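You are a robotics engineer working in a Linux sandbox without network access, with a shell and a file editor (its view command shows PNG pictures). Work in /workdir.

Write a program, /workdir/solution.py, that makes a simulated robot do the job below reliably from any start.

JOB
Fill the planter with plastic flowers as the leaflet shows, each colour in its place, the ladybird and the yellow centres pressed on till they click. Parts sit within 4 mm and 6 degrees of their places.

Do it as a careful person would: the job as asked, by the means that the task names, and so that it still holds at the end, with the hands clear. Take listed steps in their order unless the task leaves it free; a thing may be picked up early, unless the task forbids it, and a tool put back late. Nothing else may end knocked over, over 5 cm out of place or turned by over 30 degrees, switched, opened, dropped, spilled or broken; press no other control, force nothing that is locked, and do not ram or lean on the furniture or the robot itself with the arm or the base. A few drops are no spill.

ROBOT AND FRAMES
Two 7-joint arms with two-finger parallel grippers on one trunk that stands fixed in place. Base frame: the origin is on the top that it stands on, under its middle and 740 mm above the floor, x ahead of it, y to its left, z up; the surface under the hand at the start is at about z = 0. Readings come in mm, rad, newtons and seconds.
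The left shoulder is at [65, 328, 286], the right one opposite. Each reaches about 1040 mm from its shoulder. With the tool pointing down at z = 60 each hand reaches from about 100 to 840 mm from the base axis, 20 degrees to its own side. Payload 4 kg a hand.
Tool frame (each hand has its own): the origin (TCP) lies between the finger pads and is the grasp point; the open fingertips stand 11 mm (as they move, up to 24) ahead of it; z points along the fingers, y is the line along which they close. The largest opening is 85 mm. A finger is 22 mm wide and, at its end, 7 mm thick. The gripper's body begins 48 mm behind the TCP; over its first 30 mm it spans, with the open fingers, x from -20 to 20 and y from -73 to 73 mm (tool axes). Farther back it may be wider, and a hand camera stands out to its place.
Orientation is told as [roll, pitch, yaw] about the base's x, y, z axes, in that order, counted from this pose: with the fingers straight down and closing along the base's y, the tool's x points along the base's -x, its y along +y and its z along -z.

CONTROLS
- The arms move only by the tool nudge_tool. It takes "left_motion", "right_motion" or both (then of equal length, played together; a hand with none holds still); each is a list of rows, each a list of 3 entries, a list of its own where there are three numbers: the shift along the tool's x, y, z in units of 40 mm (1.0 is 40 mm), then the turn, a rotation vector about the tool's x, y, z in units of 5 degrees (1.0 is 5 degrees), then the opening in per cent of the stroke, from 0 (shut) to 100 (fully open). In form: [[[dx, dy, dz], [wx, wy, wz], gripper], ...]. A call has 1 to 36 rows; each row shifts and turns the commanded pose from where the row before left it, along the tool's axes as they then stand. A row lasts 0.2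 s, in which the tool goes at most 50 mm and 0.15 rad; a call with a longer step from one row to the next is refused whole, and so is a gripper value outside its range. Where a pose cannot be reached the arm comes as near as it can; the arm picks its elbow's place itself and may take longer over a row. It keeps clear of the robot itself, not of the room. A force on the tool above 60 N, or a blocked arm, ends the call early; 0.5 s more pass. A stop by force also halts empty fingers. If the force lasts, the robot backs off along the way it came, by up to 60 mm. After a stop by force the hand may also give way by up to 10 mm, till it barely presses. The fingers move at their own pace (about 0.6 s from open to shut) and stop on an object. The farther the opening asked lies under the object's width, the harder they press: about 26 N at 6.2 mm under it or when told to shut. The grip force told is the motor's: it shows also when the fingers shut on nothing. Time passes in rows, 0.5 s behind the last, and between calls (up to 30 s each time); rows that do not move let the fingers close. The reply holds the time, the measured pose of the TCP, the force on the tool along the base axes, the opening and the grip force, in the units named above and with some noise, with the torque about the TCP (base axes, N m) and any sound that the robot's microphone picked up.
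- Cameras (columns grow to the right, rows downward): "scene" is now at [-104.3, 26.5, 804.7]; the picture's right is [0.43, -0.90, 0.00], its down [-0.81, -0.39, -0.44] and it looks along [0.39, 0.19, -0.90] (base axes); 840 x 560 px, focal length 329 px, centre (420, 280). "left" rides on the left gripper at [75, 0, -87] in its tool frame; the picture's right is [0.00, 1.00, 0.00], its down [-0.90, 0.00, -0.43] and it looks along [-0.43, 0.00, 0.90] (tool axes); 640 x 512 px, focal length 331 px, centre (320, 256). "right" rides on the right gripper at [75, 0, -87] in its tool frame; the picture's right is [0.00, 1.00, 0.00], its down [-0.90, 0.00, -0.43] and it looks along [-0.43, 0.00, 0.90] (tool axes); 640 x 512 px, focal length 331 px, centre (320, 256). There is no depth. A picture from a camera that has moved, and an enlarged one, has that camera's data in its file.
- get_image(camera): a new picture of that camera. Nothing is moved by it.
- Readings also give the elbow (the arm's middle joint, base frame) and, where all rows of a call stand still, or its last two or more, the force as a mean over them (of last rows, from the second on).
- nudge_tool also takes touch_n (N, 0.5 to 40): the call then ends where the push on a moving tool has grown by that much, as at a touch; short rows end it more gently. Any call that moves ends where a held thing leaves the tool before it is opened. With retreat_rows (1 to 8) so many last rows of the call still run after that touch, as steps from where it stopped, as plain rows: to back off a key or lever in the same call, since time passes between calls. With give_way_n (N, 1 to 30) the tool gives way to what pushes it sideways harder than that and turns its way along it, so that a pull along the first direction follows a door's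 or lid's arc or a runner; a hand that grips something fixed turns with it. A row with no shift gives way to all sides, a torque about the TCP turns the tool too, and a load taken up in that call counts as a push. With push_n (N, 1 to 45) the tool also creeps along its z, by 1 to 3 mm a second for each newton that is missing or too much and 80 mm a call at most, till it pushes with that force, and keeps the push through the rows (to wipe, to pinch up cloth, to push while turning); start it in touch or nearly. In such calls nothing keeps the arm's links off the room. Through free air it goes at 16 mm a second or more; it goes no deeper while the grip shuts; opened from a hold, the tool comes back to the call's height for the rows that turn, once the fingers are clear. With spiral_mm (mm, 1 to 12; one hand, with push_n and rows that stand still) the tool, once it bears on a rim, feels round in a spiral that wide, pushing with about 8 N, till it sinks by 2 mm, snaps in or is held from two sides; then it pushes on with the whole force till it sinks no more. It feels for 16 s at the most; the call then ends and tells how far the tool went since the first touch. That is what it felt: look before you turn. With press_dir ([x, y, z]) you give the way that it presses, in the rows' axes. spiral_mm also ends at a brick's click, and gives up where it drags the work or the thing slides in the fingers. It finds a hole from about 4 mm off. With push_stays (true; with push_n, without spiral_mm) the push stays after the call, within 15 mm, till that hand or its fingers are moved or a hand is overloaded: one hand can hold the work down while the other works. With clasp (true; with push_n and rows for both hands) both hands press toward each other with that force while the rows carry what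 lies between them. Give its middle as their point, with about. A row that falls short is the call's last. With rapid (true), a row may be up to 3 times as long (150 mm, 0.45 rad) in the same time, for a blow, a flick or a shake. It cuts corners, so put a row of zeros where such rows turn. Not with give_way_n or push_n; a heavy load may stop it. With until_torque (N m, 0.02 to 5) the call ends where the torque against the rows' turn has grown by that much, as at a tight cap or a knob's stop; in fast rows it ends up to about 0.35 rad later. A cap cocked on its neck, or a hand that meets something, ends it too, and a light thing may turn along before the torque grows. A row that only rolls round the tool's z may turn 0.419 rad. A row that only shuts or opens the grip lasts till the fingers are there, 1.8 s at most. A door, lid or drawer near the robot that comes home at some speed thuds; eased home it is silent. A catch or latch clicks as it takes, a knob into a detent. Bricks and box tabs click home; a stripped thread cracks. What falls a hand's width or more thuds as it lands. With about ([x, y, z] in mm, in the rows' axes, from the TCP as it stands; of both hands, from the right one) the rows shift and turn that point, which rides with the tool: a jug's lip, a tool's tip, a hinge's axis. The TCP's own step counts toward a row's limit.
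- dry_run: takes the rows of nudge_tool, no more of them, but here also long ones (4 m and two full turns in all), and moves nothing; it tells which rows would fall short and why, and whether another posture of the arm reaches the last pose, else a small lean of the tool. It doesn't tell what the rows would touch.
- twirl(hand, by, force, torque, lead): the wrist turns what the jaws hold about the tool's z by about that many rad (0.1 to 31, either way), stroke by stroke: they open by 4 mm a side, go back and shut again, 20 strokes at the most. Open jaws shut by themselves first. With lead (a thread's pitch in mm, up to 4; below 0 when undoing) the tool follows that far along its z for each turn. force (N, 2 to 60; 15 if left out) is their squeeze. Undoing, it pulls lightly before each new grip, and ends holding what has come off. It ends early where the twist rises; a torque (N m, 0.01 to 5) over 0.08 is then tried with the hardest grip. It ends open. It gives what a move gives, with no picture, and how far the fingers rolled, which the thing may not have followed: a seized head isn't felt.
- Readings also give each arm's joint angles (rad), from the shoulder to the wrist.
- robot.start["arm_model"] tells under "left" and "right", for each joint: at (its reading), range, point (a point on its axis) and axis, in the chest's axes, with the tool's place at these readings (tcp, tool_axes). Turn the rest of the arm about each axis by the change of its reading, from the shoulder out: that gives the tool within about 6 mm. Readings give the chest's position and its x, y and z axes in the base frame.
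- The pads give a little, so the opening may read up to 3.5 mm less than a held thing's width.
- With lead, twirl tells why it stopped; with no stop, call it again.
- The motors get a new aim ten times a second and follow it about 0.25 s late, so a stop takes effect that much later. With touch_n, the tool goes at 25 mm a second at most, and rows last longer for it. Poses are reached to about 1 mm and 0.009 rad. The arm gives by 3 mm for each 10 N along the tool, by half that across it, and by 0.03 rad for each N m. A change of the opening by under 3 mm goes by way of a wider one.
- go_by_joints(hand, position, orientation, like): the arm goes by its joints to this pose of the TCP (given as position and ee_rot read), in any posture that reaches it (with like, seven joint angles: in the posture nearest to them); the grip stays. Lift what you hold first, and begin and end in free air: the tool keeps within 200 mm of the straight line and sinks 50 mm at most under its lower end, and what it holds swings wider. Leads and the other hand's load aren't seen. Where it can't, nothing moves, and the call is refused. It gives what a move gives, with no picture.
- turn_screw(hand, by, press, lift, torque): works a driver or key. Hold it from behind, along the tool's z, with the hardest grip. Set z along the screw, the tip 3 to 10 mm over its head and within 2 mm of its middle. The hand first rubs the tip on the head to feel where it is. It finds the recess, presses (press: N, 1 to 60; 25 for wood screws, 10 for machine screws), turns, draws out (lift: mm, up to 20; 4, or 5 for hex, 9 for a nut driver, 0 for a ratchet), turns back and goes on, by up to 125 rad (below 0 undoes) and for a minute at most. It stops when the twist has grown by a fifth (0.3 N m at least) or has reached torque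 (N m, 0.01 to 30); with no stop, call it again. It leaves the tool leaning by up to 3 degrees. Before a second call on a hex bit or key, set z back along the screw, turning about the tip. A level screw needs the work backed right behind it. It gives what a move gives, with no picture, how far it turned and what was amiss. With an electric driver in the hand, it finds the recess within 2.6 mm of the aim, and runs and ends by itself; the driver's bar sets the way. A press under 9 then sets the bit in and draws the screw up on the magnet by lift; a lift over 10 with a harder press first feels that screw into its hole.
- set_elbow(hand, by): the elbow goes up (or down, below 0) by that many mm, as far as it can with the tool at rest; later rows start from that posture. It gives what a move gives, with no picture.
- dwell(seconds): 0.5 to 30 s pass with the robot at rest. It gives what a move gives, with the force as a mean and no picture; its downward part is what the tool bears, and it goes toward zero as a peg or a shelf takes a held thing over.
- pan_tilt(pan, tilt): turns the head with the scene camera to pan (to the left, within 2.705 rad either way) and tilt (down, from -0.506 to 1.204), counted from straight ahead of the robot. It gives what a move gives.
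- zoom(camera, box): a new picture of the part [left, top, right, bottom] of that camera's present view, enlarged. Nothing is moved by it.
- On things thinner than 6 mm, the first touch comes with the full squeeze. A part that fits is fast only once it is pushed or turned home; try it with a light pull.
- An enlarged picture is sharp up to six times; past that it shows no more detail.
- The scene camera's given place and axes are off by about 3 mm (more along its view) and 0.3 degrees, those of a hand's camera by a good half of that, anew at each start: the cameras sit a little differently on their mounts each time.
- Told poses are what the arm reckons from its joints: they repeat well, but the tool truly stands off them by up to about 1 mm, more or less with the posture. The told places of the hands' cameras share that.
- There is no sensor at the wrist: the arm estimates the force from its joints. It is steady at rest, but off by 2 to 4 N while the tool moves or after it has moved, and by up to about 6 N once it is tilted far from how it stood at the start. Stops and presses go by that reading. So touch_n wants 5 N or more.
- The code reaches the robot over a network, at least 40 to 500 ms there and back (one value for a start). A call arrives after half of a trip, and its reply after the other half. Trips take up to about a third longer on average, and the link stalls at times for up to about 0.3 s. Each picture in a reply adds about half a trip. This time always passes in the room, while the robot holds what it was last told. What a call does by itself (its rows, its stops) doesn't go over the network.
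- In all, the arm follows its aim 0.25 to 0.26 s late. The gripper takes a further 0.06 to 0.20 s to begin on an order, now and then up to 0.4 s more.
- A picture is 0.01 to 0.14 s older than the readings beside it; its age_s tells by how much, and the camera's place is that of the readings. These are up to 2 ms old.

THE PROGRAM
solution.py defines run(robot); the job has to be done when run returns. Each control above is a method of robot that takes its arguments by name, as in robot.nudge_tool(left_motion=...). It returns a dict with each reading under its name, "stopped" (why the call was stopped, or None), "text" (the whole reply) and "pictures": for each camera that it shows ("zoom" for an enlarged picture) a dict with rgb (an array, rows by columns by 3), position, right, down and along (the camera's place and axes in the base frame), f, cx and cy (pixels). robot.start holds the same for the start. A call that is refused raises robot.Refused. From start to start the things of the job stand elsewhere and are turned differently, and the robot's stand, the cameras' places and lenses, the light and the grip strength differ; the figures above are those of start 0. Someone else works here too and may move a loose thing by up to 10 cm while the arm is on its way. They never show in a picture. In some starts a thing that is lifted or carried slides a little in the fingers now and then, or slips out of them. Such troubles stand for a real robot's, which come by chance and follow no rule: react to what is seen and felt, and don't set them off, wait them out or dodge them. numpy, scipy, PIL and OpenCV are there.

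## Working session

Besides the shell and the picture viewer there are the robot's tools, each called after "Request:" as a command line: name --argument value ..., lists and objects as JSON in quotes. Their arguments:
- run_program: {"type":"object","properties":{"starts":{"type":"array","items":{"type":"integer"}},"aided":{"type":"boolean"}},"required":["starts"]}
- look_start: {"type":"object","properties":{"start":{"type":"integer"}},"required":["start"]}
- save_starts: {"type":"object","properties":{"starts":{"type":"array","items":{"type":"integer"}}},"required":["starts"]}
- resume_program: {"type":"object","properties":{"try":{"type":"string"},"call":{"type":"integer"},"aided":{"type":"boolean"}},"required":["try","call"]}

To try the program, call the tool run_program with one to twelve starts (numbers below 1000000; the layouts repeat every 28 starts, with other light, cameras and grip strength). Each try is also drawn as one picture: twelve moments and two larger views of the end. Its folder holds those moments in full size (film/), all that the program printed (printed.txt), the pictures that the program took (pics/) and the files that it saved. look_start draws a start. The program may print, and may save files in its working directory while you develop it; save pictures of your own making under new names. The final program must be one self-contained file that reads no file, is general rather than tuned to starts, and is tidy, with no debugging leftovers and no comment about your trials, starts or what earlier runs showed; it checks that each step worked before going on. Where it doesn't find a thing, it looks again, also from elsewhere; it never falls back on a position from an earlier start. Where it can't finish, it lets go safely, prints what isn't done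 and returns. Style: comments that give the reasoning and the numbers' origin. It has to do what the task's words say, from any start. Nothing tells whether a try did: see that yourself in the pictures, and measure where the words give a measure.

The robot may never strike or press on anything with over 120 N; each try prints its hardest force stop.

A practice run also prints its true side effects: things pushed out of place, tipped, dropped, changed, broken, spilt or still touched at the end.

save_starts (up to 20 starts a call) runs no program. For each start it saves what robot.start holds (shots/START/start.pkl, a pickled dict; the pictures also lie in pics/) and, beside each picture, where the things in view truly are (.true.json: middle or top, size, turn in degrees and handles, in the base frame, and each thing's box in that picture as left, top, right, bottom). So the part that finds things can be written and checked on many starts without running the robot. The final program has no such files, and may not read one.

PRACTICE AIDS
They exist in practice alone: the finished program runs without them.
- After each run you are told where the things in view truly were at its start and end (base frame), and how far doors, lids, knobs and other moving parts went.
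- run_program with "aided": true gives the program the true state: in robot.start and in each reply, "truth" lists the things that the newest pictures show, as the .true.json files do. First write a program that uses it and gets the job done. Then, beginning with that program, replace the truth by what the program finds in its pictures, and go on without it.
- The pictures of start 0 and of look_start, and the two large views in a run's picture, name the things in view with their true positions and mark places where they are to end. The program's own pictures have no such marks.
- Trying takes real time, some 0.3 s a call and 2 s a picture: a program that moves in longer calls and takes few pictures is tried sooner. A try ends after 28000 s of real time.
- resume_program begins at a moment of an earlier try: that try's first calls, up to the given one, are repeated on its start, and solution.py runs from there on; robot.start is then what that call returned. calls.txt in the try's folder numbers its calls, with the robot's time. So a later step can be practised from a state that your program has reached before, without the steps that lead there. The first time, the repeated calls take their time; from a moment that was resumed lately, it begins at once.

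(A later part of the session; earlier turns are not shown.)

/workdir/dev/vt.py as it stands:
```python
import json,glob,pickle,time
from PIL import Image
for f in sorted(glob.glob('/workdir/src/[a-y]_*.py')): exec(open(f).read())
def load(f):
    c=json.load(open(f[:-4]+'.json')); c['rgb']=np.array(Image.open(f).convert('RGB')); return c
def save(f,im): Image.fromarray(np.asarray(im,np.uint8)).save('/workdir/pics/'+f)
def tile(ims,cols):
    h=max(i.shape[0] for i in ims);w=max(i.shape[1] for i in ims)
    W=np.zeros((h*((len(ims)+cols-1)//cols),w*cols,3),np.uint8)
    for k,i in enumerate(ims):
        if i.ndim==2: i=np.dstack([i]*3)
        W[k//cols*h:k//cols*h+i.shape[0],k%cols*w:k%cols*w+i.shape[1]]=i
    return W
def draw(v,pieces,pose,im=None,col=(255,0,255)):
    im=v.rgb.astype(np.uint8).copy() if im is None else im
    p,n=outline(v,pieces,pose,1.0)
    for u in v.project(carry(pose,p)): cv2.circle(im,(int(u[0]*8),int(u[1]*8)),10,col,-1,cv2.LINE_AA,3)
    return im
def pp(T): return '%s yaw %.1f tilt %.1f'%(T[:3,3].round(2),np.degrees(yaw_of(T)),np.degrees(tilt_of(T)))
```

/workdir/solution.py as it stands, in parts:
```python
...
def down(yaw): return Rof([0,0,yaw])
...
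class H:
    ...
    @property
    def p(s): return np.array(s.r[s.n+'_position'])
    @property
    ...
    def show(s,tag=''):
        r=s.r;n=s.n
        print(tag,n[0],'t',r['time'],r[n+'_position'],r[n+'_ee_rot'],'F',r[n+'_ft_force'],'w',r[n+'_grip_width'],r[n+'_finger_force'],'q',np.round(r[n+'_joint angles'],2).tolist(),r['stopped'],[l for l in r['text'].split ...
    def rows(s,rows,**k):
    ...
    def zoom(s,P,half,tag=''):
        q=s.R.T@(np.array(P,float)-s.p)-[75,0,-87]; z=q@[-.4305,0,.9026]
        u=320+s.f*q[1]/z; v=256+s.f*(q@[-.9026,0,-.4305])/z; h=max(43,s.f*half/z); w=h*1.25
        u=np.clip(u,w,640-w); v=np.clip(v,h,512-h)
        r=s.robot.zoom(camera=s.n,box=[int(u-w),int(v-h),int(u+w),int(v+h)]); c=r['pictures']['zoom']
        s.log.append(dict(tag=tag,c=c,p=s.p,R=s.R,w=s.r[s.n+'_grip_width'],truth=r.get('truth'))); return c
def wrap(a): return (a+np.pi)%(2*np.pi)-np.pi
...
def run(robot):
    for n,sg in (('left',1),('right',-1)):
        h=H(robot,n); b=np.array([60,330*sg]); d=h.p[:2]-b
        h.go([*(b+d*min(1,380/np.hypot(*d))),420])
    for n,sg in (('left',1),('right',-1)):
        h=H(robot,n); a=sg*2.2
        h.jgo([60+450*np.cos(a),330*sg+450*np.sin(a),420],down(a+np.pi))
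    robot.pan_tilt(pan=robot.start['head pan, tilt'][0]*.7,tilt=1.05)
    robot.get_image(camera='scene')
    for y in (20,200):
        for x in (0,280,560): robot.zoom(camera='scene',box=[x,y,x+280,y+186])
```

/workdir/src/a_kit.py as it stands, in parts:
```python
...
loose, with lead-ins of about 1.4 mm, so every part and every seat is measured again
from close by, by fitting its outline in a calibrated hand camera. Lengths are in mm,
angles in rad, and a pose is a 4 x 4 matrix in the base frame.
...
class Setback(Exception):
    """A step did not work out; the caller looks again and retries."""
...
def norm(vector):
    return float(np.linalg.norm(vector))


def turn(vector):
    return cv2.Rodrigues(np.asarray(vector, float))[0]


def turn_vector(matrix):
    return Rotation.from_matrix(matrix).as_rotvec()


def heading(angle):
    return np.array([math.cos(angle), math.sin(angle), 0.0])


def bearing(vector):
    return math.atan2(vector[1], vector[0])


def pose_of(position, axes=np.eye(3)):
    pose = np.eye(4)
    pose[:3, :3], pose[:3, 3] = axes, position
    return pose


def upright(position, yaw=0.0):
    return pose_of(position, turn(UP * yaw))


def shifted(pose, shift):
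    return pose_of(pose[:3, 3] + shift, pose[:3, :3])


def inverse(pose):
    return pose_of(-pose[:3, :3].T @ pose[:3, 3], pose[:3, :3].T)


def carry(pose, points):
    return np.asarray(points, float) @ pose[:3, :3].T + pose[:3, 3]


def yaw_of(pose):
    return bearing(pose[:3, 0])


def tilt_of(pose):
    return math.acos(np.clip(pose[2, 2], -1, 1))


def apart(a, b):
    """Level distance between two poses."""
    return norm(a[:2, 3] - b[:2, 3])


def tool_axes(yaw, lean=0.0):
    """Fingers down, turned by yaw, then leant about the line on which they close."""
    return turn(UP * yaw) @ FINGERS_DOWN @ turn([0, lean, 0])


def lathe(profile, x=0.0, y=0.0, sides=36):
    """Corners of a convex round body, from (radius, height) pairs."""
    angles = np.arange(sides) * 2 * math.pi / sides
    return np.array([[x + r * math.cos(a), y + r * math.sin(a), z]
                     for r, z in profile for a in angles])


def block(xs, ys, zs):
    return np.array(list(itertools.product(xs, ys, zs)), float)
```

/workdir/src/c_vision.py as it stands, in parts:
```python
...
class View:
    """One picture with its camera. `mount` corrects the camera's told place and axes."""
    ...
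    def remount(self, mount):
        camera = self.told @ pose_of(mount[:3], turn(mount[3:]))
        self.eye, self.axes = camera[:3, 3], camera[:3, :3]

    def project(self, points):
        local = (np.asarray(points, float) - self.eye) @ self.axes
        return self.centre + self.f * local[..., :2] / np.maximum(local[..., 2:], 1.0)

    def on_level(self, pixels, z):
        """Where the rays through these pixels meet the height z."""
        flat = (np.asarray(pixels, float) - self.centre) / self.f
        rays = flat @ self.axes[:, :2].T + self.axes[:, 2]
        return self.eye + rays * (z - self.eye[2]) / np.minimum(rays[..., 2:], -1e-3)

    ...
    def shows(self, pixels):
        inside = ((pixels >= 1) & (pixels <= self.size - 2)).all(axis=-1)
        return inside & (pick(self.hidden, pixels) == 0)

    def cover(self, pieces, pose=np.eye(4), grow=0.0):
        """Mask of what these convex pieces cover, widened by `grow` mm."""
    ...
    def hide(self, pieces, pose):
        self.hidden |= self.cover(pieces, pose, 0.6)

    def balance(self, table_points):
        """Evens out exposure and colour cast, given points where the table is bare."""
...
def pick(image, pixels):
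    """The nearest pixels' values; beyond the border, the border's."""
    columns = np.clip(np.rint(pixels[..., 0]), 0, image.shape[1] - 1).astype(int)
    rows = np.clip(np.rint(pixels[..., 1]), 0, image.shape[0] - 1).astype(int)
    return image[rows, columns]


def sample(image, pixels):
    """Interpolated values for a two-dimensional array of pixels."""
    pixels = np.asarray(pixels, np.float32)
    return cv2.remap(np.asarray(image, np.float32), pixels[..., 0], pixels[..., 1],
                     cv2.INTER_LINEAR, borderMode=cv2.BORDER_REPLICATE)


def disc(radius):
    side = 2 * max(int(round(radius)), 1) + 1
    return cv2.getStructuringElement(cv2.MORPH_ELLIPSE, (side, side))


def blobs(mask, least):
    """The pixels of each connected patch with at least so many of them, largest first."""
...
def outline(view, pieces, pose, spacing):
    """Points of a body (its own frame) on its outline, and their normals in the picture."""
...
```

View /workdir/pics/a1.png

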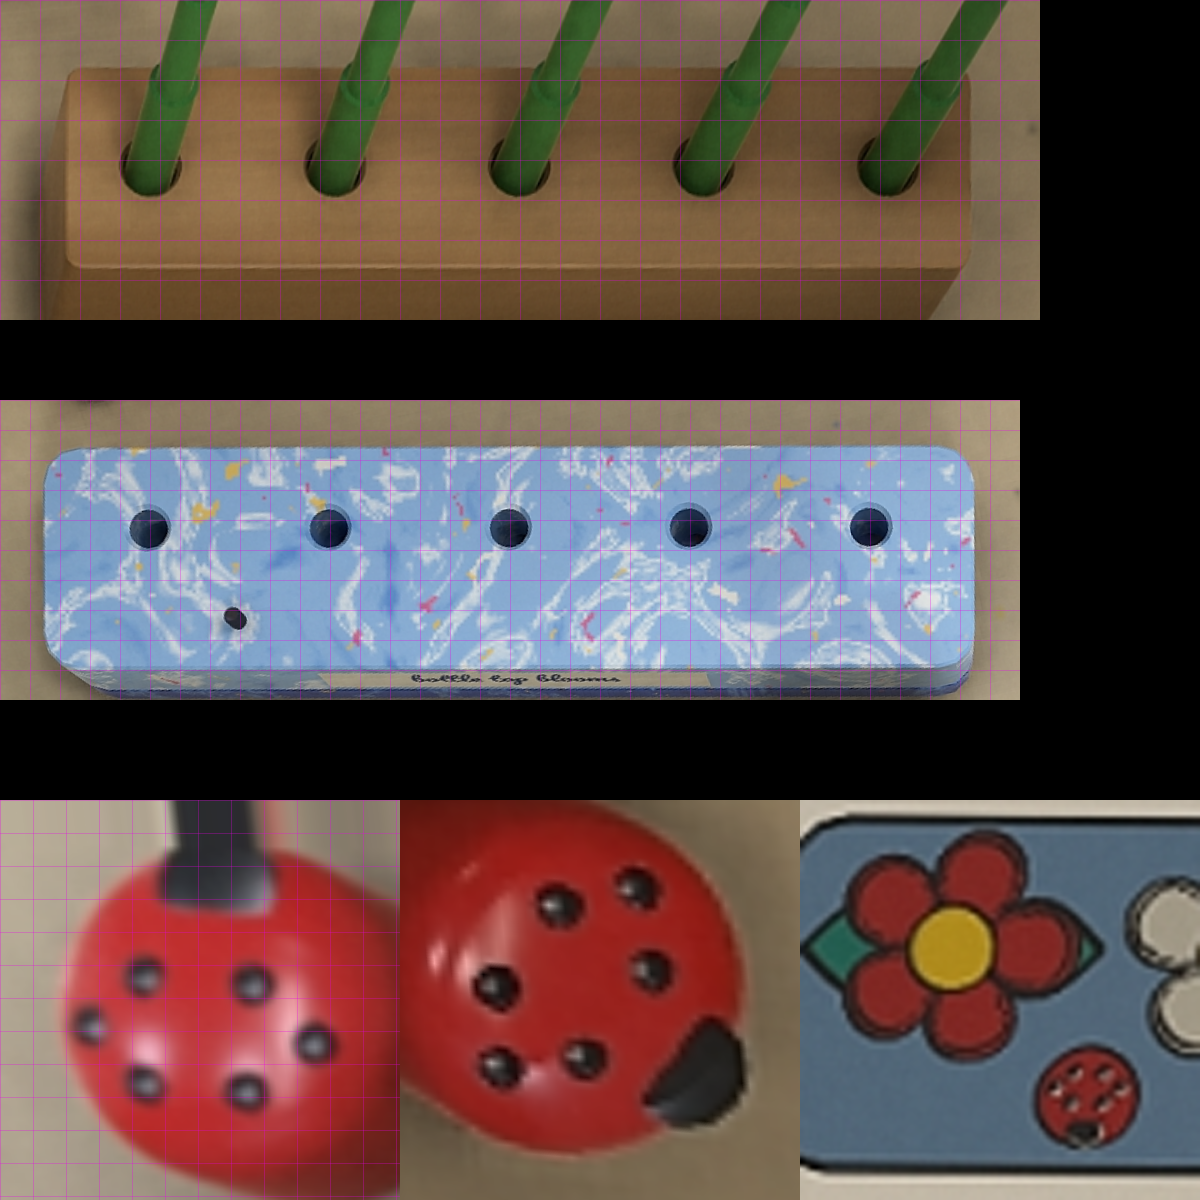

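```bash
cd /workdir; python3 - <<'E'
import pickle,numpy as np
L=pickle.load(open('/workdir/runs/007_start2/log.pkl','rb'))
a=np.array([e['R'].T@(e['c']['position']-e['p']) for e in L]); b=np.array([e['R'].T@e['c']['along'] for e in L]); print(np.median(a,0),a.std(0),b.mean(0))
A=[]
for s in range(28):
    st=pickle.load(open(f'/workdir/shots/{s}/start.pkl','rb'))
    for n in('left','right'): A.append(st['pictures'][n]['position']-st[n+'_position'])
print(np.mean(A,0),np.std(A,0))
E
cat > src/b_parts.py <<'E'
# ---------------------------------------------------------------- the kit
# Sizes are measured in close-up pictures. Each body's origin is the middle of its underside.

class Kind:
    """A sort of part.

    pieces: convex bodies that make up its shape; width: between the fingers;
    folds: how often it looks alike in a full turn (0: round); spins: the tool's yaws that
    can grip it; tips: the fingertips' height on it; sight: how far above its seat it must
    be held for the hand camera to see past it."""

    def __init__(self, name, pieces, width, folds=0, spins=range(0, 360, 15), tips=2.0, sight=45):
        self.name, self.pieces, self.width, self.folds = name, pieces, width, folds
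        self.spins, self.tips, self.sight = np.radians(spins), tips, sight
        self.corners = np.vstack(pieces)
        self.height = self.corners[:, 2].max()
        self.radius = np.hypot(*self.corners[:, :2].T).max()

    def alike(self):
        """The turns about its axis that leave it as it was."""
        return np.linspace(0, 2 * math.pi, self.folds or 24, endpoint=False)

    def middle(self, pose):
        return carry(pose, UP * self.height / 2)


def stem_pieces(length):
    return [lathe([(5, 0), (6, 1), (6, STEM_STEP)]),
            lathe([(4.5, STEM_STEP), (4.5, length - STEM_TIP)]),
            lathe([(3, length - STEM_TIP), (3, length - 1.3), (1.7, length)])]


STEM_STEP, STEM_TIP = 57.5, 20.0  # length of the thick foot and of the thin tip
DOME = [(1, 0), (1, 8.5), (0.95, 10), (0.85, 11), (0.63, 12), (0.15, 13)]
LEAF = np.array([[x, side * half, 1.8 + 0.27 * x + face]
                 for x, half in [(7, 3.8), (10, 7.2), (13, 9.4), (17, 10.1), (21, 8.9), (25, 5.7),
                                 (30.6, 0.2)] for side in (-1, 1) for face in (0, 3.2)])
PETAL = np.vstack([lathe([(8.7, 0), (9.2, 3), (8.9, 9), (7.3, 11.3), (5.5, 12.4)], x=15.9),
                   [[0, 0, 0], [0, 0, 8]]])

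# A stem is held by its middle section with its tip well short of the palm. A collar is
# held across its hub, a head between one petal and the two opposite it, and the ladybird
# anywhere but on its bump of a head.
TALL = Kind("tall stem", stem_pieces(144.5), 9, tips=87)
SHORT = Kind("short stem", stem_pieces(104.5), 9, tips=61)
COLLAR = Kind("leaf collar", [lathe([(10, 0), (10, 14)]), LEAF, LEAF * [-1, 1, 1]], 20,
              folds=2, spins=(0, 180), sight=70)
HEAD = Kind("head", [PETAL @ turn(UP * k * 0.4 * math.pi) for k in range(5)], 47,
            folds=5, spins=range(18, 360, 36), sight=60)
CENTRE = Kind("centre", [lathe([(9 * r, z) for r, z in DOME])], 18, tips=2.5)
LADYBIRD = Kind("ladybird", [lathe([(10 * r, z) for r, z in DOME])], 20, folds=1, tips=2.5,
                spins=[side + off for side in (0, 180) for off in range(-45, 46, 15)])
STEMS, SNAPS = (TALL, SHORT), (CENTRE, LADYBIRD)
HEAD_COLOURS = ("red", "white", "purple", "orange", "pink")
# The ladybird's black head and spots: distance from its axis, degrees from its x, radius.
MARKINGS = [(7.6, 0, 2.6)] + [(r, side * a, 1.2) for r, a in [(3.7, 65), (7.2, 108), (6.15, 150)]
                              for side in (-1, 1)]

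PLANTER_TOP, HOLE_RIM, HOLE_FLOOR = 40.0, 38.4, 8.0  # the dark rim lies under the lead-in
PLANTER = [np.vstack([lathe([(14, 0), (14, PLANTER_TOP)], x, y, 24)
                      for x in (-141, 141) for y in (-23, 23)])]
HOLES = np.array([[x, 10.0, HOLE_RIM] for x in range(-120, 121, 60)])
HOLE = [lathe([(6.3, 0)])]
PEG_AT = np.array([-90.0, -21.0, PLANTER_TOP])
PEG = [lathe([(3, 0), (3, 5.8), (1.8, 7)])]
SNAP_DEPTH = 7.0  # how far the peg or a stem's tip goes into its cap
RACK_TOP, RACK_FLOOR, RACK_PITCH = 38.0, 6.5, 46.0
RACK = [block((-113, 113), (-25, 25), (0, RACK_TOP))]
# The leaflet is an A3 board leaning back by 30 degrees. In its view from above, the five
# yellow centres make a level row; its origin is on the table under the middle one.
DOT_HEIGHT, DOT_PITCH, LEAFLET_LEAN = 59.5, 23.6, math.radians(30)
LEAFLET = [block((x - 34, x - 19), (-77, 345), (0, 1.74 * (x + 15))) for x in range(0, 150, 15)]


class Part:
    def __init__(self, kind, colour, pose):
        self.kind, self.colour, self.pose = kind, colour, pose
        self.failed = []  # (arm, tool axes) of grips that did not work

    def middle(self):
        return self.kind.middle(self.pose)


class Seat:
    """Where a part belongs, in the planter's frame. `depth` is how far the part slides
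    after first meeting what takes it, and `stem` is the kind of stem in its hole."""

    def __init__(self, kind, colour, hole=None):
        self.kind, self.colour, self.hole, self.filled = kind, colour, hole, False
        if kind is LADYBIRD:
            self.stem, self.depth, self.place = None, SNAP_DEPTH, upright(PEG_AT, -math.pi / 2)
            return
        self.stem = SHORT if hole % 2 else TALL
        if kind in STEMS:
            entry, self.depth = PLANTER_TOP, PLANTER_TOP - HOLE_FLOOR
        else:
            entry = HOLE_FLOOR + self.stem.height
            self.depth = {COLLAR: TALL.height - STEM_STEP, HEAD: STEM_TIP, CENTRE: SNAP_DEPTH}[kind]
        self.place = upright([*HOLES[hole, :2], entry - self.depth])

    def __str__(self):
        where = "" if self.hole is None else f" of flower {self.hole + 1}"
        return f"{self.colour} {self.kind.name}{where}"


def seats_in_order(colours):
    """The leaflet's steps 2 to 4. Within a step, low parts go first, so that the hand
    never has to work between taller neighbours."""
    low_first = (1, 3, 0, 2, 4)
    seats = [Seat(LADYBIRD, "red")]
    seats += [Seat(SHORT if hole % 2 else TALL, "green", hole) for hole in low_first]
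    seats += [Seat(COLLAR, "teal", hole) for hole in (0, 2, 4)]
    for hole in low_first:
        seats += [Seat(HEAD, colours[hole], hole), Seat(CENTRE, "yellow", hole)]
    return seats


E
cat > src/d_find.py <<'E'
# ---------------------------------------------------------------- finding things

def locate(view, mask, pieces, pose, span, yaws=(0.0,), grain=1.5, above=-np.inf):
    """Tries level shifts (up to `span`) and turns, for the pose at which the mask is set
    just inside the body's outline and not outside. Returns that pose and its score."""
    mask = cv2.GaussianBlur(mask.astype(np.float32), (0, 0),
                            max(0.4 * grain * view.scale(pose[:3, 3]), 0.5))
    steps = np.arange(-int(span / grain), int(span / grain) + 1) * grain
    shifts = block(steps, steps, [0])
    best, best_score = pose, -1.0
    for yaw in yaws:
        trial = pose_of(pose[:3, 3], turn(UP * yaw) @ pose[:3, :3])
        points, normals = outline(view, pieces, trial, 1.5 * grain)
        keep = points[:, 2] > above
        if keep.sum() < 4:
            continue
        points = carry(trial, points[keep])
        inward = normals[keep] * -grain * view.scale(points.mean(axis=0))
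        pixels = view.project(points + shifts[:, None])
        scores = (pick(mask, pixels + inward) - pick(mask, pixels - inward)).mean(axis=1)
        scores -= 0.03 * np.linalg.norm(shifts, axis=1) / span  # a tie goes to the nearer
        if scores.max() > best_score:
            best, best_score = shifted(trial, shifts[scores.argmax()]), float(scores.max())
    return best, best_score


def filled_share(view, pieces, pose, colour):
    """How much of the body's area in the picture has the colour."""
    area = (view.cover(pieces, pose) > 0) & (view.hidden == 0)
    return float(view.colour(colour)[area].mean()) if area.any() else 0.0


def spot(view, kind, colour, guess, span):
    """Looks for an upright part near the guess. Returns its pose and a trust from 0 to 1."""
    turns = kind.folds > 1
    yaws = np.arange(0, 2 * math.pi / kind.folds, 0.105) if turns else (0.0,)
    pose, score = locate(view, view.colour(colour), kind.pieces, guess, span, yaws)
    if score < 0.2:
        return pose, 0.0
    pose, share = fit([view], kind.pieces, pose, [3, 3, 0.5, 0, 0, 0.1 * turns],
                      "green" if kind in STEMS else None)
    if filled_share(view, kind.pieces, pose, colour) < 0.4:
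        return pose, 0.0
    if kind is LADYBIRD:
        pose, match = face_ladybird(view, pose)
        share *= match > 0.3
    return pose, share


def face_ladybird(view, pose):
    """Turns the pose to where the black markings match, and says how well they do."""
    angles = np.radians(np.arange(360))
    rings = np.array([[r * heading(a) for a in angles] for r in np.arange(2.5, 8.6, 0.5)])
    pattern = np.any([np.linalg.norm(rings - r * heading(math.radians(a)), axis=2) < size
                      for r, a, size in MARKINGS], axis=0).astype(float)
    pixels = view.project(carry(pose, rings + UP * 12.5))
    dull = -sample(view.rgb[..., 0] - view.rgb[..., 1], pixels)
    dull = np.maximum(dull, np.median(dull) * 0.7)  # so that shading on the red doesn't count
    pattern, dull = pattern - pattern.mean(), dull - dull.mean()
    matches = [(np.roll(pattern, k, axis=1) * dull).sum() for k in range(360)]
    return (pose @ upright([0, 0, 0], angles[np.argmax(matches)]),
            max(matches) / (norm(pattern) * norm(dull) + 1e-6))


def spot_dark(view, pieces, guess, span):
    """The place of a hole or of the peg, both dark on the pale planter; None if not there."""
    blue = view.rgb[..., 2]
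    around = pick(blue, view.project(guess + lathe([(14, 0), (20, 0)])))
    dark = (blue < 0.62 * np.median(around)) & (view.colour("green") == 0)
    pose, score = locate(view, dark, pieces, upright(guess), span, grain=1.0)
    if score < 0.45:
        return None
    pose, share = fit([view], pieces, pose, [2, 2, 0, 0, 0, 0], reach=1.5, spacing=0.5)
    return pose[:3, 3] if share > 0.7 else None


def planter_through(marks, places):
    """The planter's pose that brings its own points `marks` nearest to these places."""
    a, b = np.array(marks) @ [1, 1j, 0], np.array(places) @ [1, 1j, 0]
    yaw = float(np.angle(np.vdot(a - a.mean(), b - b.mean())))
    origin = b.mean() - a.mean() * np.exp(1j * yaw)
    return upright([origin.real, origin.imag, 0], yaw)


def planter_blue(view):
    """The blue mask with the marbling's white streaks closed."""
    scale = view.f / (view.eye[2] - PLANTER_TOP)
    return cv2.morphologyEx(view.colour("blue"), cv2.MORPH_CLOSE, disc(7 * scale))


def planter_guesses(view):
    """Rough poses of the blue patches that are about as large as the planter."""
    guesses = []
    for pixels in blobs(planter_blue(view), 400):
        points = view.on_level(pixels, 0.75 * PLANTER_TOP)[:, :2].astype(np.float32)
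        (x, y), (a, b), angle = cv2.minAreaRect(points)
        misfit = abs(max(a, b) - 315) + 2 * abs(min(a, b) - 80)
        if misfit < 160:
            guesses.append((misfit, upright([x, y, 0], math.radians(angle + 90 * (a < b)))))
    return [pose for _, pose in sorted(guesses, key=lambda guess: guess[0])]


def planter_by_holes(view, guess):
    """The row of holes lies off the middle, which tells the planter's ends apart."""
    guess, _ = locate(view, planter_blue(view), PLANTER, guess, 30, np.arange(-5, 6) * 0.02, 3)
    for yaw in (0, math.pi):
        pose = guess @ upright([0, 0, 0], yaw)
        found = [(hole, spot_dark(view, HOLE, carry(pose, hole), 8)) for hole in HOLES]
        found = [pair for pair in found if pair[1] is not None]
        if len(found) >= 3:
            return planter_through(*zip(*found))
    return None


def standing_stems(view):
    """Rough places of stems that stand in the rack: upright green lines that begin at its top."""
    green = cv2.GaussianBlur(view.colour("green").astype(np.float32), (0, 0), 0.6)
    feet = view.on_level(np.argwhere(green > 0.5)[:, ::-1], RACK_TOP) * [1, 1, 0]
    feet = np.unique(np.round(feet[np.hypot(*feet[:, :2].T) < 1100] / 1.5), axis=0) * 1.5
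    near = (view.eye - feet) * [1, 1, 0]
    near /= np.linalg.norm(near, axis=1, keepdims=True) + 1e-6
    side = np.cross(near, UP)

    def greenness(offset, heights):
        lines = (feet + offset)[:, None] + np.outer(heights, UP)
        return pick(green, view.project(lines)).mean(axis=1)

    shaft = np.arange(RACK_TOP, 95, 4)
    scores = (greenness(0, shaft) - 0.5 * greenness(near * 9, [RACK_TOP, RACK_TOP - 4])
              - 0.4 * (greenness(side * 10, shaft) + greenness(side * -10, shaft)))
    places = []
    while len(scores) and scores.max() > 0.55:
        places.append(feet[scores.argmax()] + UP * RACK_FLOOR)
        scores[np.linalg.norm(feet - places[-1], axis=1) < 30] = 0
    return places


def spot_stem(view, place):
    """Kind, pose and trust of the stem that stands near this place."""
    pose, _ = spot(view, SHORT, "green", upright(place), 12)
    beyond = carry(pose, np.outer(np.arange(SHORT.height + 10, TALL.height - 5), UP))
    kind = TALL if pick(view.colour("green"), view.project(beyond)).mean() > 0.5 else SHORT
    return (kind, *spot(view, kind, "green", pose, 12))


def read_leaflet(view):
    """Finds the row of five yellow centres in the leaflet's view from above. Returns the
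    leaflet's pose and the petals' colours from the ladybird's end on, or None."""
    dots = [view.on_level(pixels.mean(axis=0), DOT_HEIGHT)
            for pixels in blobs(view.colour("yellow"), 8)]
    dots = np.array(dots[:120]).reshape(-1, 3)
    for first, last in itertools.permutations(dots, 2):
        row = np.linspace(first, last, 5)
        yaw = bearing(last - first) + math.pi / 2
        if (abs(norm(last - first) - 4 * DOT_PITCH) > 6 or heading(yaw) @ (first - view.eye) < 0
                or np.linalg.norm(row[:, None] - dots, axis=2).min(axis=1).max() > 1.5):
            continue
        pose = upright(row[2] * [1, 1, 0], yaw)
        board = pose[:3, :3] @ turn([0, LEAFLET_LEAN - math.pi / 2, 0])
        petals = view.project(row[:, None] + lathe([(6, 0), (7.5, 0)]) @ board.T)
        votes = np.array([pick(view.colour(name), petals).mean(axis=1) for name in HEAD_COLOURS])
        flowers, chosen = linear_sum_assignment(-votes.T)
        if np.sort(votes[chosen, flowers])[1] < 0.15:  # four sure colours settle the fifth
            continue
        return pose, [HEAD_COLOURS[k] for k in chosen]
    return None


E
cat > src/e_arm.py <<'E'
# ---------------------------------------------------------------- the robot

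STROKE = 85.0
CAMERA_ON_TOOL = pose_of([75.0, 0.0, -87.2], np.array([[0, 1, 0], [-0.9026, 0, -0.4305],
                                                        [-0.4305, 0, 0.9026]]).T)
WRIST_TURN = 2.85  # the last joint ends at 3.05 rad either way
PARK_HEIGHT = 420.0  # the fingers clear the leaflets' top edges, which are at 260 mm


def fingertips(opening):
    """How far the fingertips stand ahead of the TCP, as felt on the table."""
    return float(np.interp(opening, [19, 35, 51, 68, 85], [24.4, 23.4, 21.2, 17.2, 11.4]))


def finger_boxes(opening):
    """Pads, finger backs, links and palm, as ranges along the tool's x, y and z."""
    tip, half = fingertips(opening), opening / 2
    boxes = [((-20, 20), (-73, 73), (-75, -48))]
    for side in (-1, 1):
        for x, inner, outer, back, front in [(11, 0, 7.5, 38, 0), (8, 7, 14, 45, 16),
                                             (20, 1, 16, 70, 37), (14, 14, 33, 70, 43)]:
            boxes.append(((-x, x), (side * (half + inner), side * (half + outer)),
                          (tip - back, tip - front)))
    return boxes


def hand_points(opening):
    """Points over the faces that the hand turns to the work: fingers, body, camera, wrist."""
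    boxes = finger_boxes(opening) + [((-38, 38), (-42, 42), (-130, -75)),
                                     ((58, 102), (-20, 20), (-130, -72)),
                                     ((-48, 102), (-48, 48), (-300, -130))]
    return np.vstack([block(*(np.linspace(*ends, int(abs(ends[1] - ends[0]) / 6) + 2)
                              for ends in (xs, ys)), zs[1:]) for xs, ys, zs in boxes])


class Camera:
    """Takes whole pictures, and enlarged ones of a place in the room."""

    def __init__(self, robot, name):
        self.robot, self.name, self.mount = robot, name, np.zeros(6)
        self.lens = View(robot.start["pictures"][name])

    def develop(self, picture):
        return View(picture, self.mount)

    def whole(self):
        view = self.develop(self.robot.get_image(camera=self.name)["pictures"][self.name])
        self.lens.told = view.told
        return view

    def enlarged(self, points, margin):
        self.lens.remount(self.mount)
        points = np.reshape(points, (-1, 3))
        pixels, size = self.lens.project(points), self.lens.size
        extent = np.ptp(pixels, axis=0) + 2 * margin * self.lens.scale(points.mean(axis=0))
        half = size / 2 * np.clip((extent / size).max(), 1 / 6, 1)  # sharp up to six times
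        middle = np.clip((pixels.min(axis=0) + pixels.max(axis=0)) / 2, half, size - half)
        box = [int(round(edge)) for edge in (*(middle - half), *(middle + half))]
        return self.develop(self.robot.zoom(camera=self.name, box=box)["pictures"]["zoom"])


class Arm(Camera):
    """An arm with its gripper and hand camera. It is kept elbow up, in an upright plane
    through its base, so that only the hand ever comes near the things on the table."""

    def __init__(self, robot, name):
        super().__init__(robot, name)
        start = robot.start
        model = start["arm_model"][name]
        chest = pose_of(start["chest position"], np.array(start["chest axes"]).T)
        joints, tcp = carry(chest, model["point"]), carry(chest, model["tcp"])
        self.shoulder = np.array([*joints[0, :2], joints[1, 2]])
        self.upper, self.fore = norm(joints[3] - joints[1]), norm(joints[5] - joints[3])
        self.hand = norm(tcp - joints[5])
        self.sense = math.copysign(1, model["axis"][0][2])  # the two arms are mirrored
        self.bends = model["range"][3][1] - 0.04, model["range"][5][1] - 0.1
        self.opening, self.calibrated, self.parked = STROKE, False, False
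        self.part = self.grip = None  # what it holds, and its pose in the tool's frame
        self.note(start)

    def note(self, reply):
        angles = Rotation.from_euler("xyz", reply[f"{self.name}_ee_rot"])
        self.pose = pose_of(reply[f"{self.name}_position"], angles.as_matrix() @ FINGERS_DOWN)
        self.width = reply[f"{self.name}_grip_width"]
        self.force = np.array(reply[f"{self.name}_ft_force"])
        self.stopped = reply["stopped"]
        self.clicked = "click" in reply["text"].lower()
        log_reply(self, reply)  #DBG

    def develop(self, picture):
        view = View(picture, self.mount)
        view.tool = view.told @ inverse(CAMERA_ON_TOOL)
        view.hide([block(*box) for box in finger_boxes(self.width)], view.tool)
        return view

    def enlarged(self, points, margin):
        self.lens.told = self.pose @ CAMERA_ON_TOOL
        return super().enlarged(points, margin)

    def polar(self, tool):
        """The wrist's azimuth and radius about the base, the TCP's height, the tool's turn
        from 'camera outward', and its lean."""
        wrist = tool[:3, 3] - self.hand * tool[:3, 2] - self.shoulder
        yaw = bearing(tool[:3, 1]) - math.pi / 2
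        return np.array([bearing(wrist), norm(wrist[:2]), tool[2, 3],
                         wrap(yaw - bearing(wrist) - math.pi), math.atan2(tool[2, 0], -tool[2, 2])])

    def from_polar(self, azimuth, radius, z, twist, lean):
        axes = tool_axes(azimuth + twist + math.pi, lean)
        x, y, _ = self.shoulder + radius * heading(azimuth) + self.hand * axes[:, 2]
        return pose_of([x, y, z], axes)

    def radii(self, z, lean):
        """The wrist's least and greatest radius with the TCP at this height."""
        rise = z + self.hand * math.cos(lean) - self.shoulder[2]
        spans = [self.upper ** 2 + self.fore ** 2 + 2 * self.upper * self.fore * math.cos(bend)
                 for bend in (self.bends[0], 0.3)]
        near, far = (math.sqrt(max(span - rise ** 2, 0)) for span in spans)
        return max(near, 190.0), far  # nearer than that, the hand would meet the upper arm

    def posture(self, tool):
        """Elbow-up joint angles for the pose, near enough to choose that posture by."""
        azimuth, radius, z, twist, lean = self.polar(tool)
        rise = z + self.hand * math.cos(lean) - self.shoulder[2]
        elbow = math.acos(np.clip((radius ** 2 + rise ** 2 - self.upper ** 2 - self.fore ** 2)
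                                  / (2 * self.upper * self.fore), -1, 1))
        shoulder = math.atan2(radius, rise) - math.atan2(self.fore * math.sin(elbow),
                                                         self.upper + self.fore * math.cos(elbow))
        slope = math.pi - math.atan2(tool[:3, 2] @ heading(azimuth), -tool[2, 2])
        return [self.sense * azimuth, shoulder, 0.0, elbow, 0.0, slope - shoulder - elbow,
                self.sense * twist]

    def reaches(self, tool):
        azimuth, radius, z, twist, lean = self.polar(tool)
        near, far = self.radii(z, lean)
        if not (near <= radius <= far and abs(twist) < WRIST_TURN and abs(azimuth) < 2.6):
            return False
        joints = self.posture(tool)
        slope = joints[1] + joints[3]
        forearm = math.sin(slope) * heading(azimuth) + math.cos(slope) * UP
        return forearm @ tool[:3, 2] > math.cos(self.bends[1])

    def play(self, rows, **options):
        grip = 100 * self.opening / STROKE
        rows = [[(shift / 40).tolist(), (np.degrees(twist) / 5).tolist(), grip]
                for shift, twist in rows]
        self.note(self.robot.nudge_tool(**{f"{self.name}_motion": rows}, **options))

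    def rest(self, rows=1, **options):
        self.play([(np.zeros(3), np.zeros(3))] * rows, **options)

    def set_opening(self, opening):
        self.opening = float(np.clip(opening, 0, STROKE))
        self.rest()

    def slide(self, target, step=30.0, **options):
        """Goes straight to the pose, at most `step` mm a row. False if it was stopped."""
        shift = target[:3, 3] - self.pose[:3, 3]
        twist = turn_vector(self.pose[:3, :3].T @ target[:3, :3])
        count = math.ceil(max(norm(shift) / step, norm(twist) / 0.12, 1))
        rows = [((self.pose[:3, :3] @ turn(twist * k / count)).T @ shift / count, twist / count)
                for k in range(count)]
        for first in range(0, count, 36):
            self.play(rows[first:first + 36], **options)
            if self.stopped:
                return False
        return True

    def move(self, target, step=30.0):
        """A straight move through free air."""
        self.slide(target, step)
        self.check_arrival(target)

    def check_arrival(self, target):
        if self.stopped or norm(self.pose[:3, 3] - target[:3, 3]) > 5:
            raise Setback(f"the {self.name} arm did not arrive ({self.stopped})")

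    def settle(self, target, point):
        """Moves, then corrects until `point` (tool frame) is level within 0.35 mm of its aim."""
        for _ in range(4):
            self.move(target, 15.0)
            if norm((carry(self.pose, point) - carry(target, point))[:2]) < 0.35:
                break

    def swing(self, target):
        angles = Rotation.from_matrix(target[:3, :3] @ FINGERS_DOWN).as_euler("xyz")
        self.parked = False
        try:
            self.note(self.robot.go_by_joints(hand=self.name, position=target[:3, 3].tolist(),
                                              orientation=angles.tolist(),
                                              like=[float(q) for q in self.posture(target)]))
        except self.robot.Refused as refusal:
            raise Setback(f"the {self.name} arm found no way ({refusal})") from refusal
        self.check_arrival(target)

    def parking(self):
        """Out to its own side and back, where it hides nothing and leaves the other arm room."""
        return self.from_polar(math.copysign(2.2, self.shoulder[1]), 450.0, PARK_HEIGHT, 0.0, 0.0)


E
cat > src/f_table.py <<'E'
# ---------------------------------------------------------------- the table

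CELL = 2.0  # of the map of heights; what pictures show is kept at twice that
MAP_CORNER, MAP_SHAPE = np.array([-300.0, -1100.0]), (640, 1100)
TALLEST = 290.0  # nothing on the tables stands higher than the leaflets
MARGINS = (2, 6, 12, 20)  # sideways clearances by which poses are graded


def cells_of(points):
    """Map cells as (column, row): rows run along x and columns along y."""
    return ((np.asarray(points)[..., :2] - MAP_CORNER) / CELL)[..., ::-1]


class Table:
    """What is known of the table: the kit's parts, and how high anything else may stand."""

    def __init__(self):
        self.parts, self.seats = [], []
        self.planter = self.rack = self.leaflet = None
        self.ground = np.zeros((MAP_SHAPE[0] // 2, MAP_SHAPE[1] // 2, 3))
        self.ground[..., :2] = np.indices(self.ground.shape[:2]).transpose(1, 2, 0) * 2 * CELL
        self.ground[..., :2] += MAP_CORNER
        self.ceiling = np.full(self.ground.shape[:2], TALLEST, np.float32)
        # The robot stands on the table, so the strip just ahead of it is mostly bare top.
        self.bare = block(np.arange(70, 430, 8), np.arange(-230, 230, 8), [0])
        self.edge = None

    def bodies(self, but=()):
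        """Pieces and pose of everything recognised."""
        found = [(pieces, pose) for pieces, pose in [(PLANTER, self.planter), (RACK, self.rack)]
                 if pose is not None]
        found += [(part.kind.pieces, part.pose) for part in self.parts if part not in but]
        found += [(seat.kind.pieces, self.planter @ seat.place)
                  for seat in self.seats if seat.filled and seat not in but]
        return found

    def bare_mask(self, view):
        """Grows the known bare places up to where the colour changes in a step: light tints
        the top only gradually."""
        tints = cv2.GaussianBlur(view.tints(), (0, 0), 1.2)
        table = np.log(TABLE_RGB[[0, 2]] / TABLE_RGB[1])
        a, b = tints[..., 0] - table[0], tints[..., 1] - table[1]
        step = np.maximum(np.hypot(*np.gradient(a - b)), 0.7 * np.hypot(*np.gradient(a + b)))
        even = ((step < 0.016) & (a - b > -0.13) & (a - b < 0.3) & (np.abs(a + b) < 0.15)
                & (tints[..., 2] > -1.0) & (view.hidden == 0))
        even = cv2.morphologyEx(even.astype(np.uint8), cv2.MORPH_OPEN, disc(1))
        count, labels = cv2.connectedComponents(even, connectivity=4)
        seeds = view.project(self.bare)
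        votes = np.bincount(pick(labels, seeds[view.shows(seeds)]), minlength=count)
        votes[0] = 0
        mask = (votes > max(30, 0.08 * votes.max()))[labels].astype(np.uint8)
        return cv2.dilate(cv2.morphologyEx(mask, cv2.MORPH_CLOSE, disc(4)), disc(2))

    def carve(self, view):
        """A ray that ends on the bare top passed over everything on its way."""
        mask = self.bare_mask(view)
        pixels = view.project(self.ground)
        seen = self.ground[view.shows(pixels) & (pick(mask, pixels) > 0)]
        if self.edge is None:
            self.bare = seen[::2]
            self.edge = np.zeros((0, 1, 2), np.float32)
        self.edge = cv2.convexHull(np.vstack([self.edge, seen[:, None, :2].astype(np.float32)]))
        for pieces, pose in self.bodies():  # these are put into the map by their own shapes
            mask |= view.cover(pieces, pose, 9)
        for z in (200, 150, 110, 80, 55, 35, 20, 0):
            pixels = view.project(self.ground + UP * z)
            free = view.shows(pixels) & (pick(mask, pixels) > 0) & (z < view.eye[2] - 50)
            self.ceiling[free & (self.ceiling > z)] = z

    def holds(self, point, inset=0.0):
        return cv2.pointPolygonTest(self.edge, (float(point[0]), float(point[1])), True) >= inset

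    def heights(self, but=(), margins=MARGINS):
        """For each sideways margin, the map of the heights to stay above."""
        heights = cv2.resize(self.ceiling, MAP_SHAPE[::-1], interpolation=cv2.INTER_NEAREST)
        for pieces, pose in self.bodies(but) + [(LEAFLET, self.leaflet)]:
            for piece in pieces:
                points = carry(pose, piece)
                area = np.zeros(MAP_SHAPE, np.uint8)
                cv2.fillConvexPoly(area, cv2.convexHull(cells_of(points).round().astype(np.int32)), 1)
                heights[(area > 0) & (heights < points[:, 2].max())] = points[:, 2].max()
        heights[int((self.edge[..., 0].max() - MAP_CORNER[0]) / CELL) + 2:] = 2000  # the wall
        return {margin: cv2.dilate(heights, disc(margin / CELL)) for margin in margins}


def intrusion(heights, points):
    """How far the points would have to rise to be clear; below 0 if they are."""
    return float((pick(heights, cells_of(points)) - points[:, 2]).max())


def clearance(maps, points):
    """The widest sideways margin that the points keep, or 0."""
    return max([0] + [margin for margin, heights in maps.items() if intrusion(heights, points) < 0])


E
cat > src/g_job.py <<'E'
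# ---------------------------------------------------------------- the job

TRUST = 0.7  # share of an outline that must be found to believe in a part
GAP = 9.0  # the fingers open this much wider than the part
TOUCH = 7.0  # N; the force reading wanders by up to 4 N on the move
PALM = 45.0  # a stem may reach this far behind the TCP; the palm is at 48
CROWDING = {0: 100.0, 2: 12.0, 6: 4.0, 12: 1.0, 20: 0.0}  # cost of each clearance
LEANS = np.radians([0, 5, -5, 10, -10, 15, -15, 20, -20, 26, -26])


def grip_for(kind, spin, lean):
    """The pose, in the tool's frame, of an upright part gripped at this yaw and lean."""
    axes = tool_axes(spin, lean)
    tips = kind.tips + 11 * abs(math.sin(lean))  # a leaning pad's corner hangs lower
    contact = UP * (kind.tips + (14 if kind in STEMS else 4))
    if kind is HEAD:  # one petal reaches 3 mm farther than the two opposite it
        contact = contact + 1.5 * math.cos(5 * bearing(axes[:, 1])) * axes[:, 1]
    back = fingertips(kind.width) - (contact[2] - tips) / math.cos(lean)
    return inverse(pose_of(contact - back * axes[:, 2], axes))


class Job:
    def __init__(self, robot):
        self.robot, self.table = robot, Table()
        self.scene = Camera(robot, "scene")
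        self.arms = [Arm(robot, "left"), Arm(robot, "right")]

    # ------------------------------------------------------------ getting about

    def route(self, arm, target, ground):
        """The lowest way up, across and down. Returns its corners in the arm's polar terms."""
        points = hand_points(arm.width)
        if arm.part:
            points = np.vstack([points, carry(arm.grip, arm.part.kind.corners[::5])])
        ends = [arm.polar(arm.pose), arm.polar(target)]
        for z in np.arange(max(ends[0][2], ends[1][2]), 560, 15):
            corners = []
            for azimuth, radius, low, twist, lean in ends:
                # Straight up as far as the arm reaches, and from there on drawing in.
                top = max([low] + [h for h in np.linspace(low, z, 20)
                                   if radius <= arm.radii(h, lean)[1]])
                corners.append([np.array([azimuth, radius, top, twist, lean]),
                                np.array([azimuth, np.clip(radius, *arm.radii(z, lean)), z,
                                          twist, lean])])
            corners = corners[0] + corners[1][::-1]
            way = [stop for a, b in zip(corners, corners[1:]) for stop in
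                   np.linspace(a, b, 2 + int(np.abs(b - a) @ [a[1], 1, 0, 100, 300] / 20))]
            if all(intrusion(ground, carry(arm.from_polar(*stop), points)) < -15 for stop in way):
                return corners
        raise Setback("there is no clear way")

    def travel(self, arm, target, descend=True):
        """Takes the tool over everything to above the target, and then down to it."""
        for other in self.arms:
            if other is not arm and arm.parked:
                self.park(other)
        _, _, _, last = corners = self.route(arm, target, self.table.heights(margins=[20])[20])
        for corner in corners[:2]:
            if corner[2] > arm.pose[2, 3] + 3:
                arm.move(arm.from_polar(*corner))
        # Short swings keep close to the planned arc, and restore the elbow-up posture.
        hops = 1 + int(abs(corners[2][0] - corners[1][0]) / 1.2)
        for stop in np.linspace(corners[1], corners[2], hops + 1)[1:]:
            arm.swing(arm.from_polar(*stop))
        if descend:
            if target[2, 3] + 3 < last[2] < arm.pose[2, 3] - 3:
                arm.move(arm.from_polar(*last))
            if norm(target[:3, 3] - arm.pose[:3, 3]) > 3:
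                arm.move(target)

    def park(self, arm):
        if not arm.parked:
            self.travel(arm, arm.parking())
            arm.parked = True

    def clear_view(self):
        """Nothing is mapped yet, so both arms first draw in and rise above the leaflets."""
        for arm in self.arms:
            azimuth, radius, _, twist, lean = arm.polar(arm.pose)
            arm.move(arm.from_polar(azimuth, min(radius, 380), PARK_HEIGHT, twist, lean))
        for arm in self.arms:
            arm.swing(arm.parking())
            arm.parked = True

    # ------------------------------------------------------------ looking

    def look(self, camera, points=None, margin=0.0):
        view = camera.whole() if points is None else camera.enlarged(points, margin)
        view.balance(self.table.bare)
        return view

    def survey(self):
        """Finds the planter, the leaflet and the loose parts with the scene camera."""
        table = self.table
        ahead = 0.7 * self.robot.start["head pan, tilt"][0]
        for pan, tilt in [(0, 1.1), (0.5, 1.0), (-0.5, 1.0), (0, 0.8)]:
            self.robot.pan_tilt(pan=ahead + pan, tilt=tilt)
            whole = self.look(self.scene)
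            table.carve(whole)
            for guess in planter_guesses(whole):
                if table.planter is None:
                    close = self.look(self.scene, carry(guess, PLANTER[0]), 40)
                    table.planter = planter_by_holes(close, guess)
            # The leaflet is sought where something small and blue is printed or lies.
            prints = [whole.on_level(pixels.mean(axis=0), DOT_HEIGHT)
                      for pixels in blobs(planter_blue(whole), 40)]
            prints = [place for place in prints if table.holds(place)]
            while prints and table.leaflet is None:
                place = min(prints, key=lambda p: norm(p - 620 * heading(ahead)))
                prints = [other for other in prints if norm(other - place) > 70]
                reading = read_leaflet(self.look(self.scene, place, 150))
                if reading:
                    table.leaflet, table.seats = reading[0], seats_in_order(reading[1])
            if table.planter is not None and table.leaflet is not None:
                self.scan(self.scene, whole)
                return
        raise Setback("the planter or its leaflet is nowhere to be seen")

    def scan(self, camera, whole):
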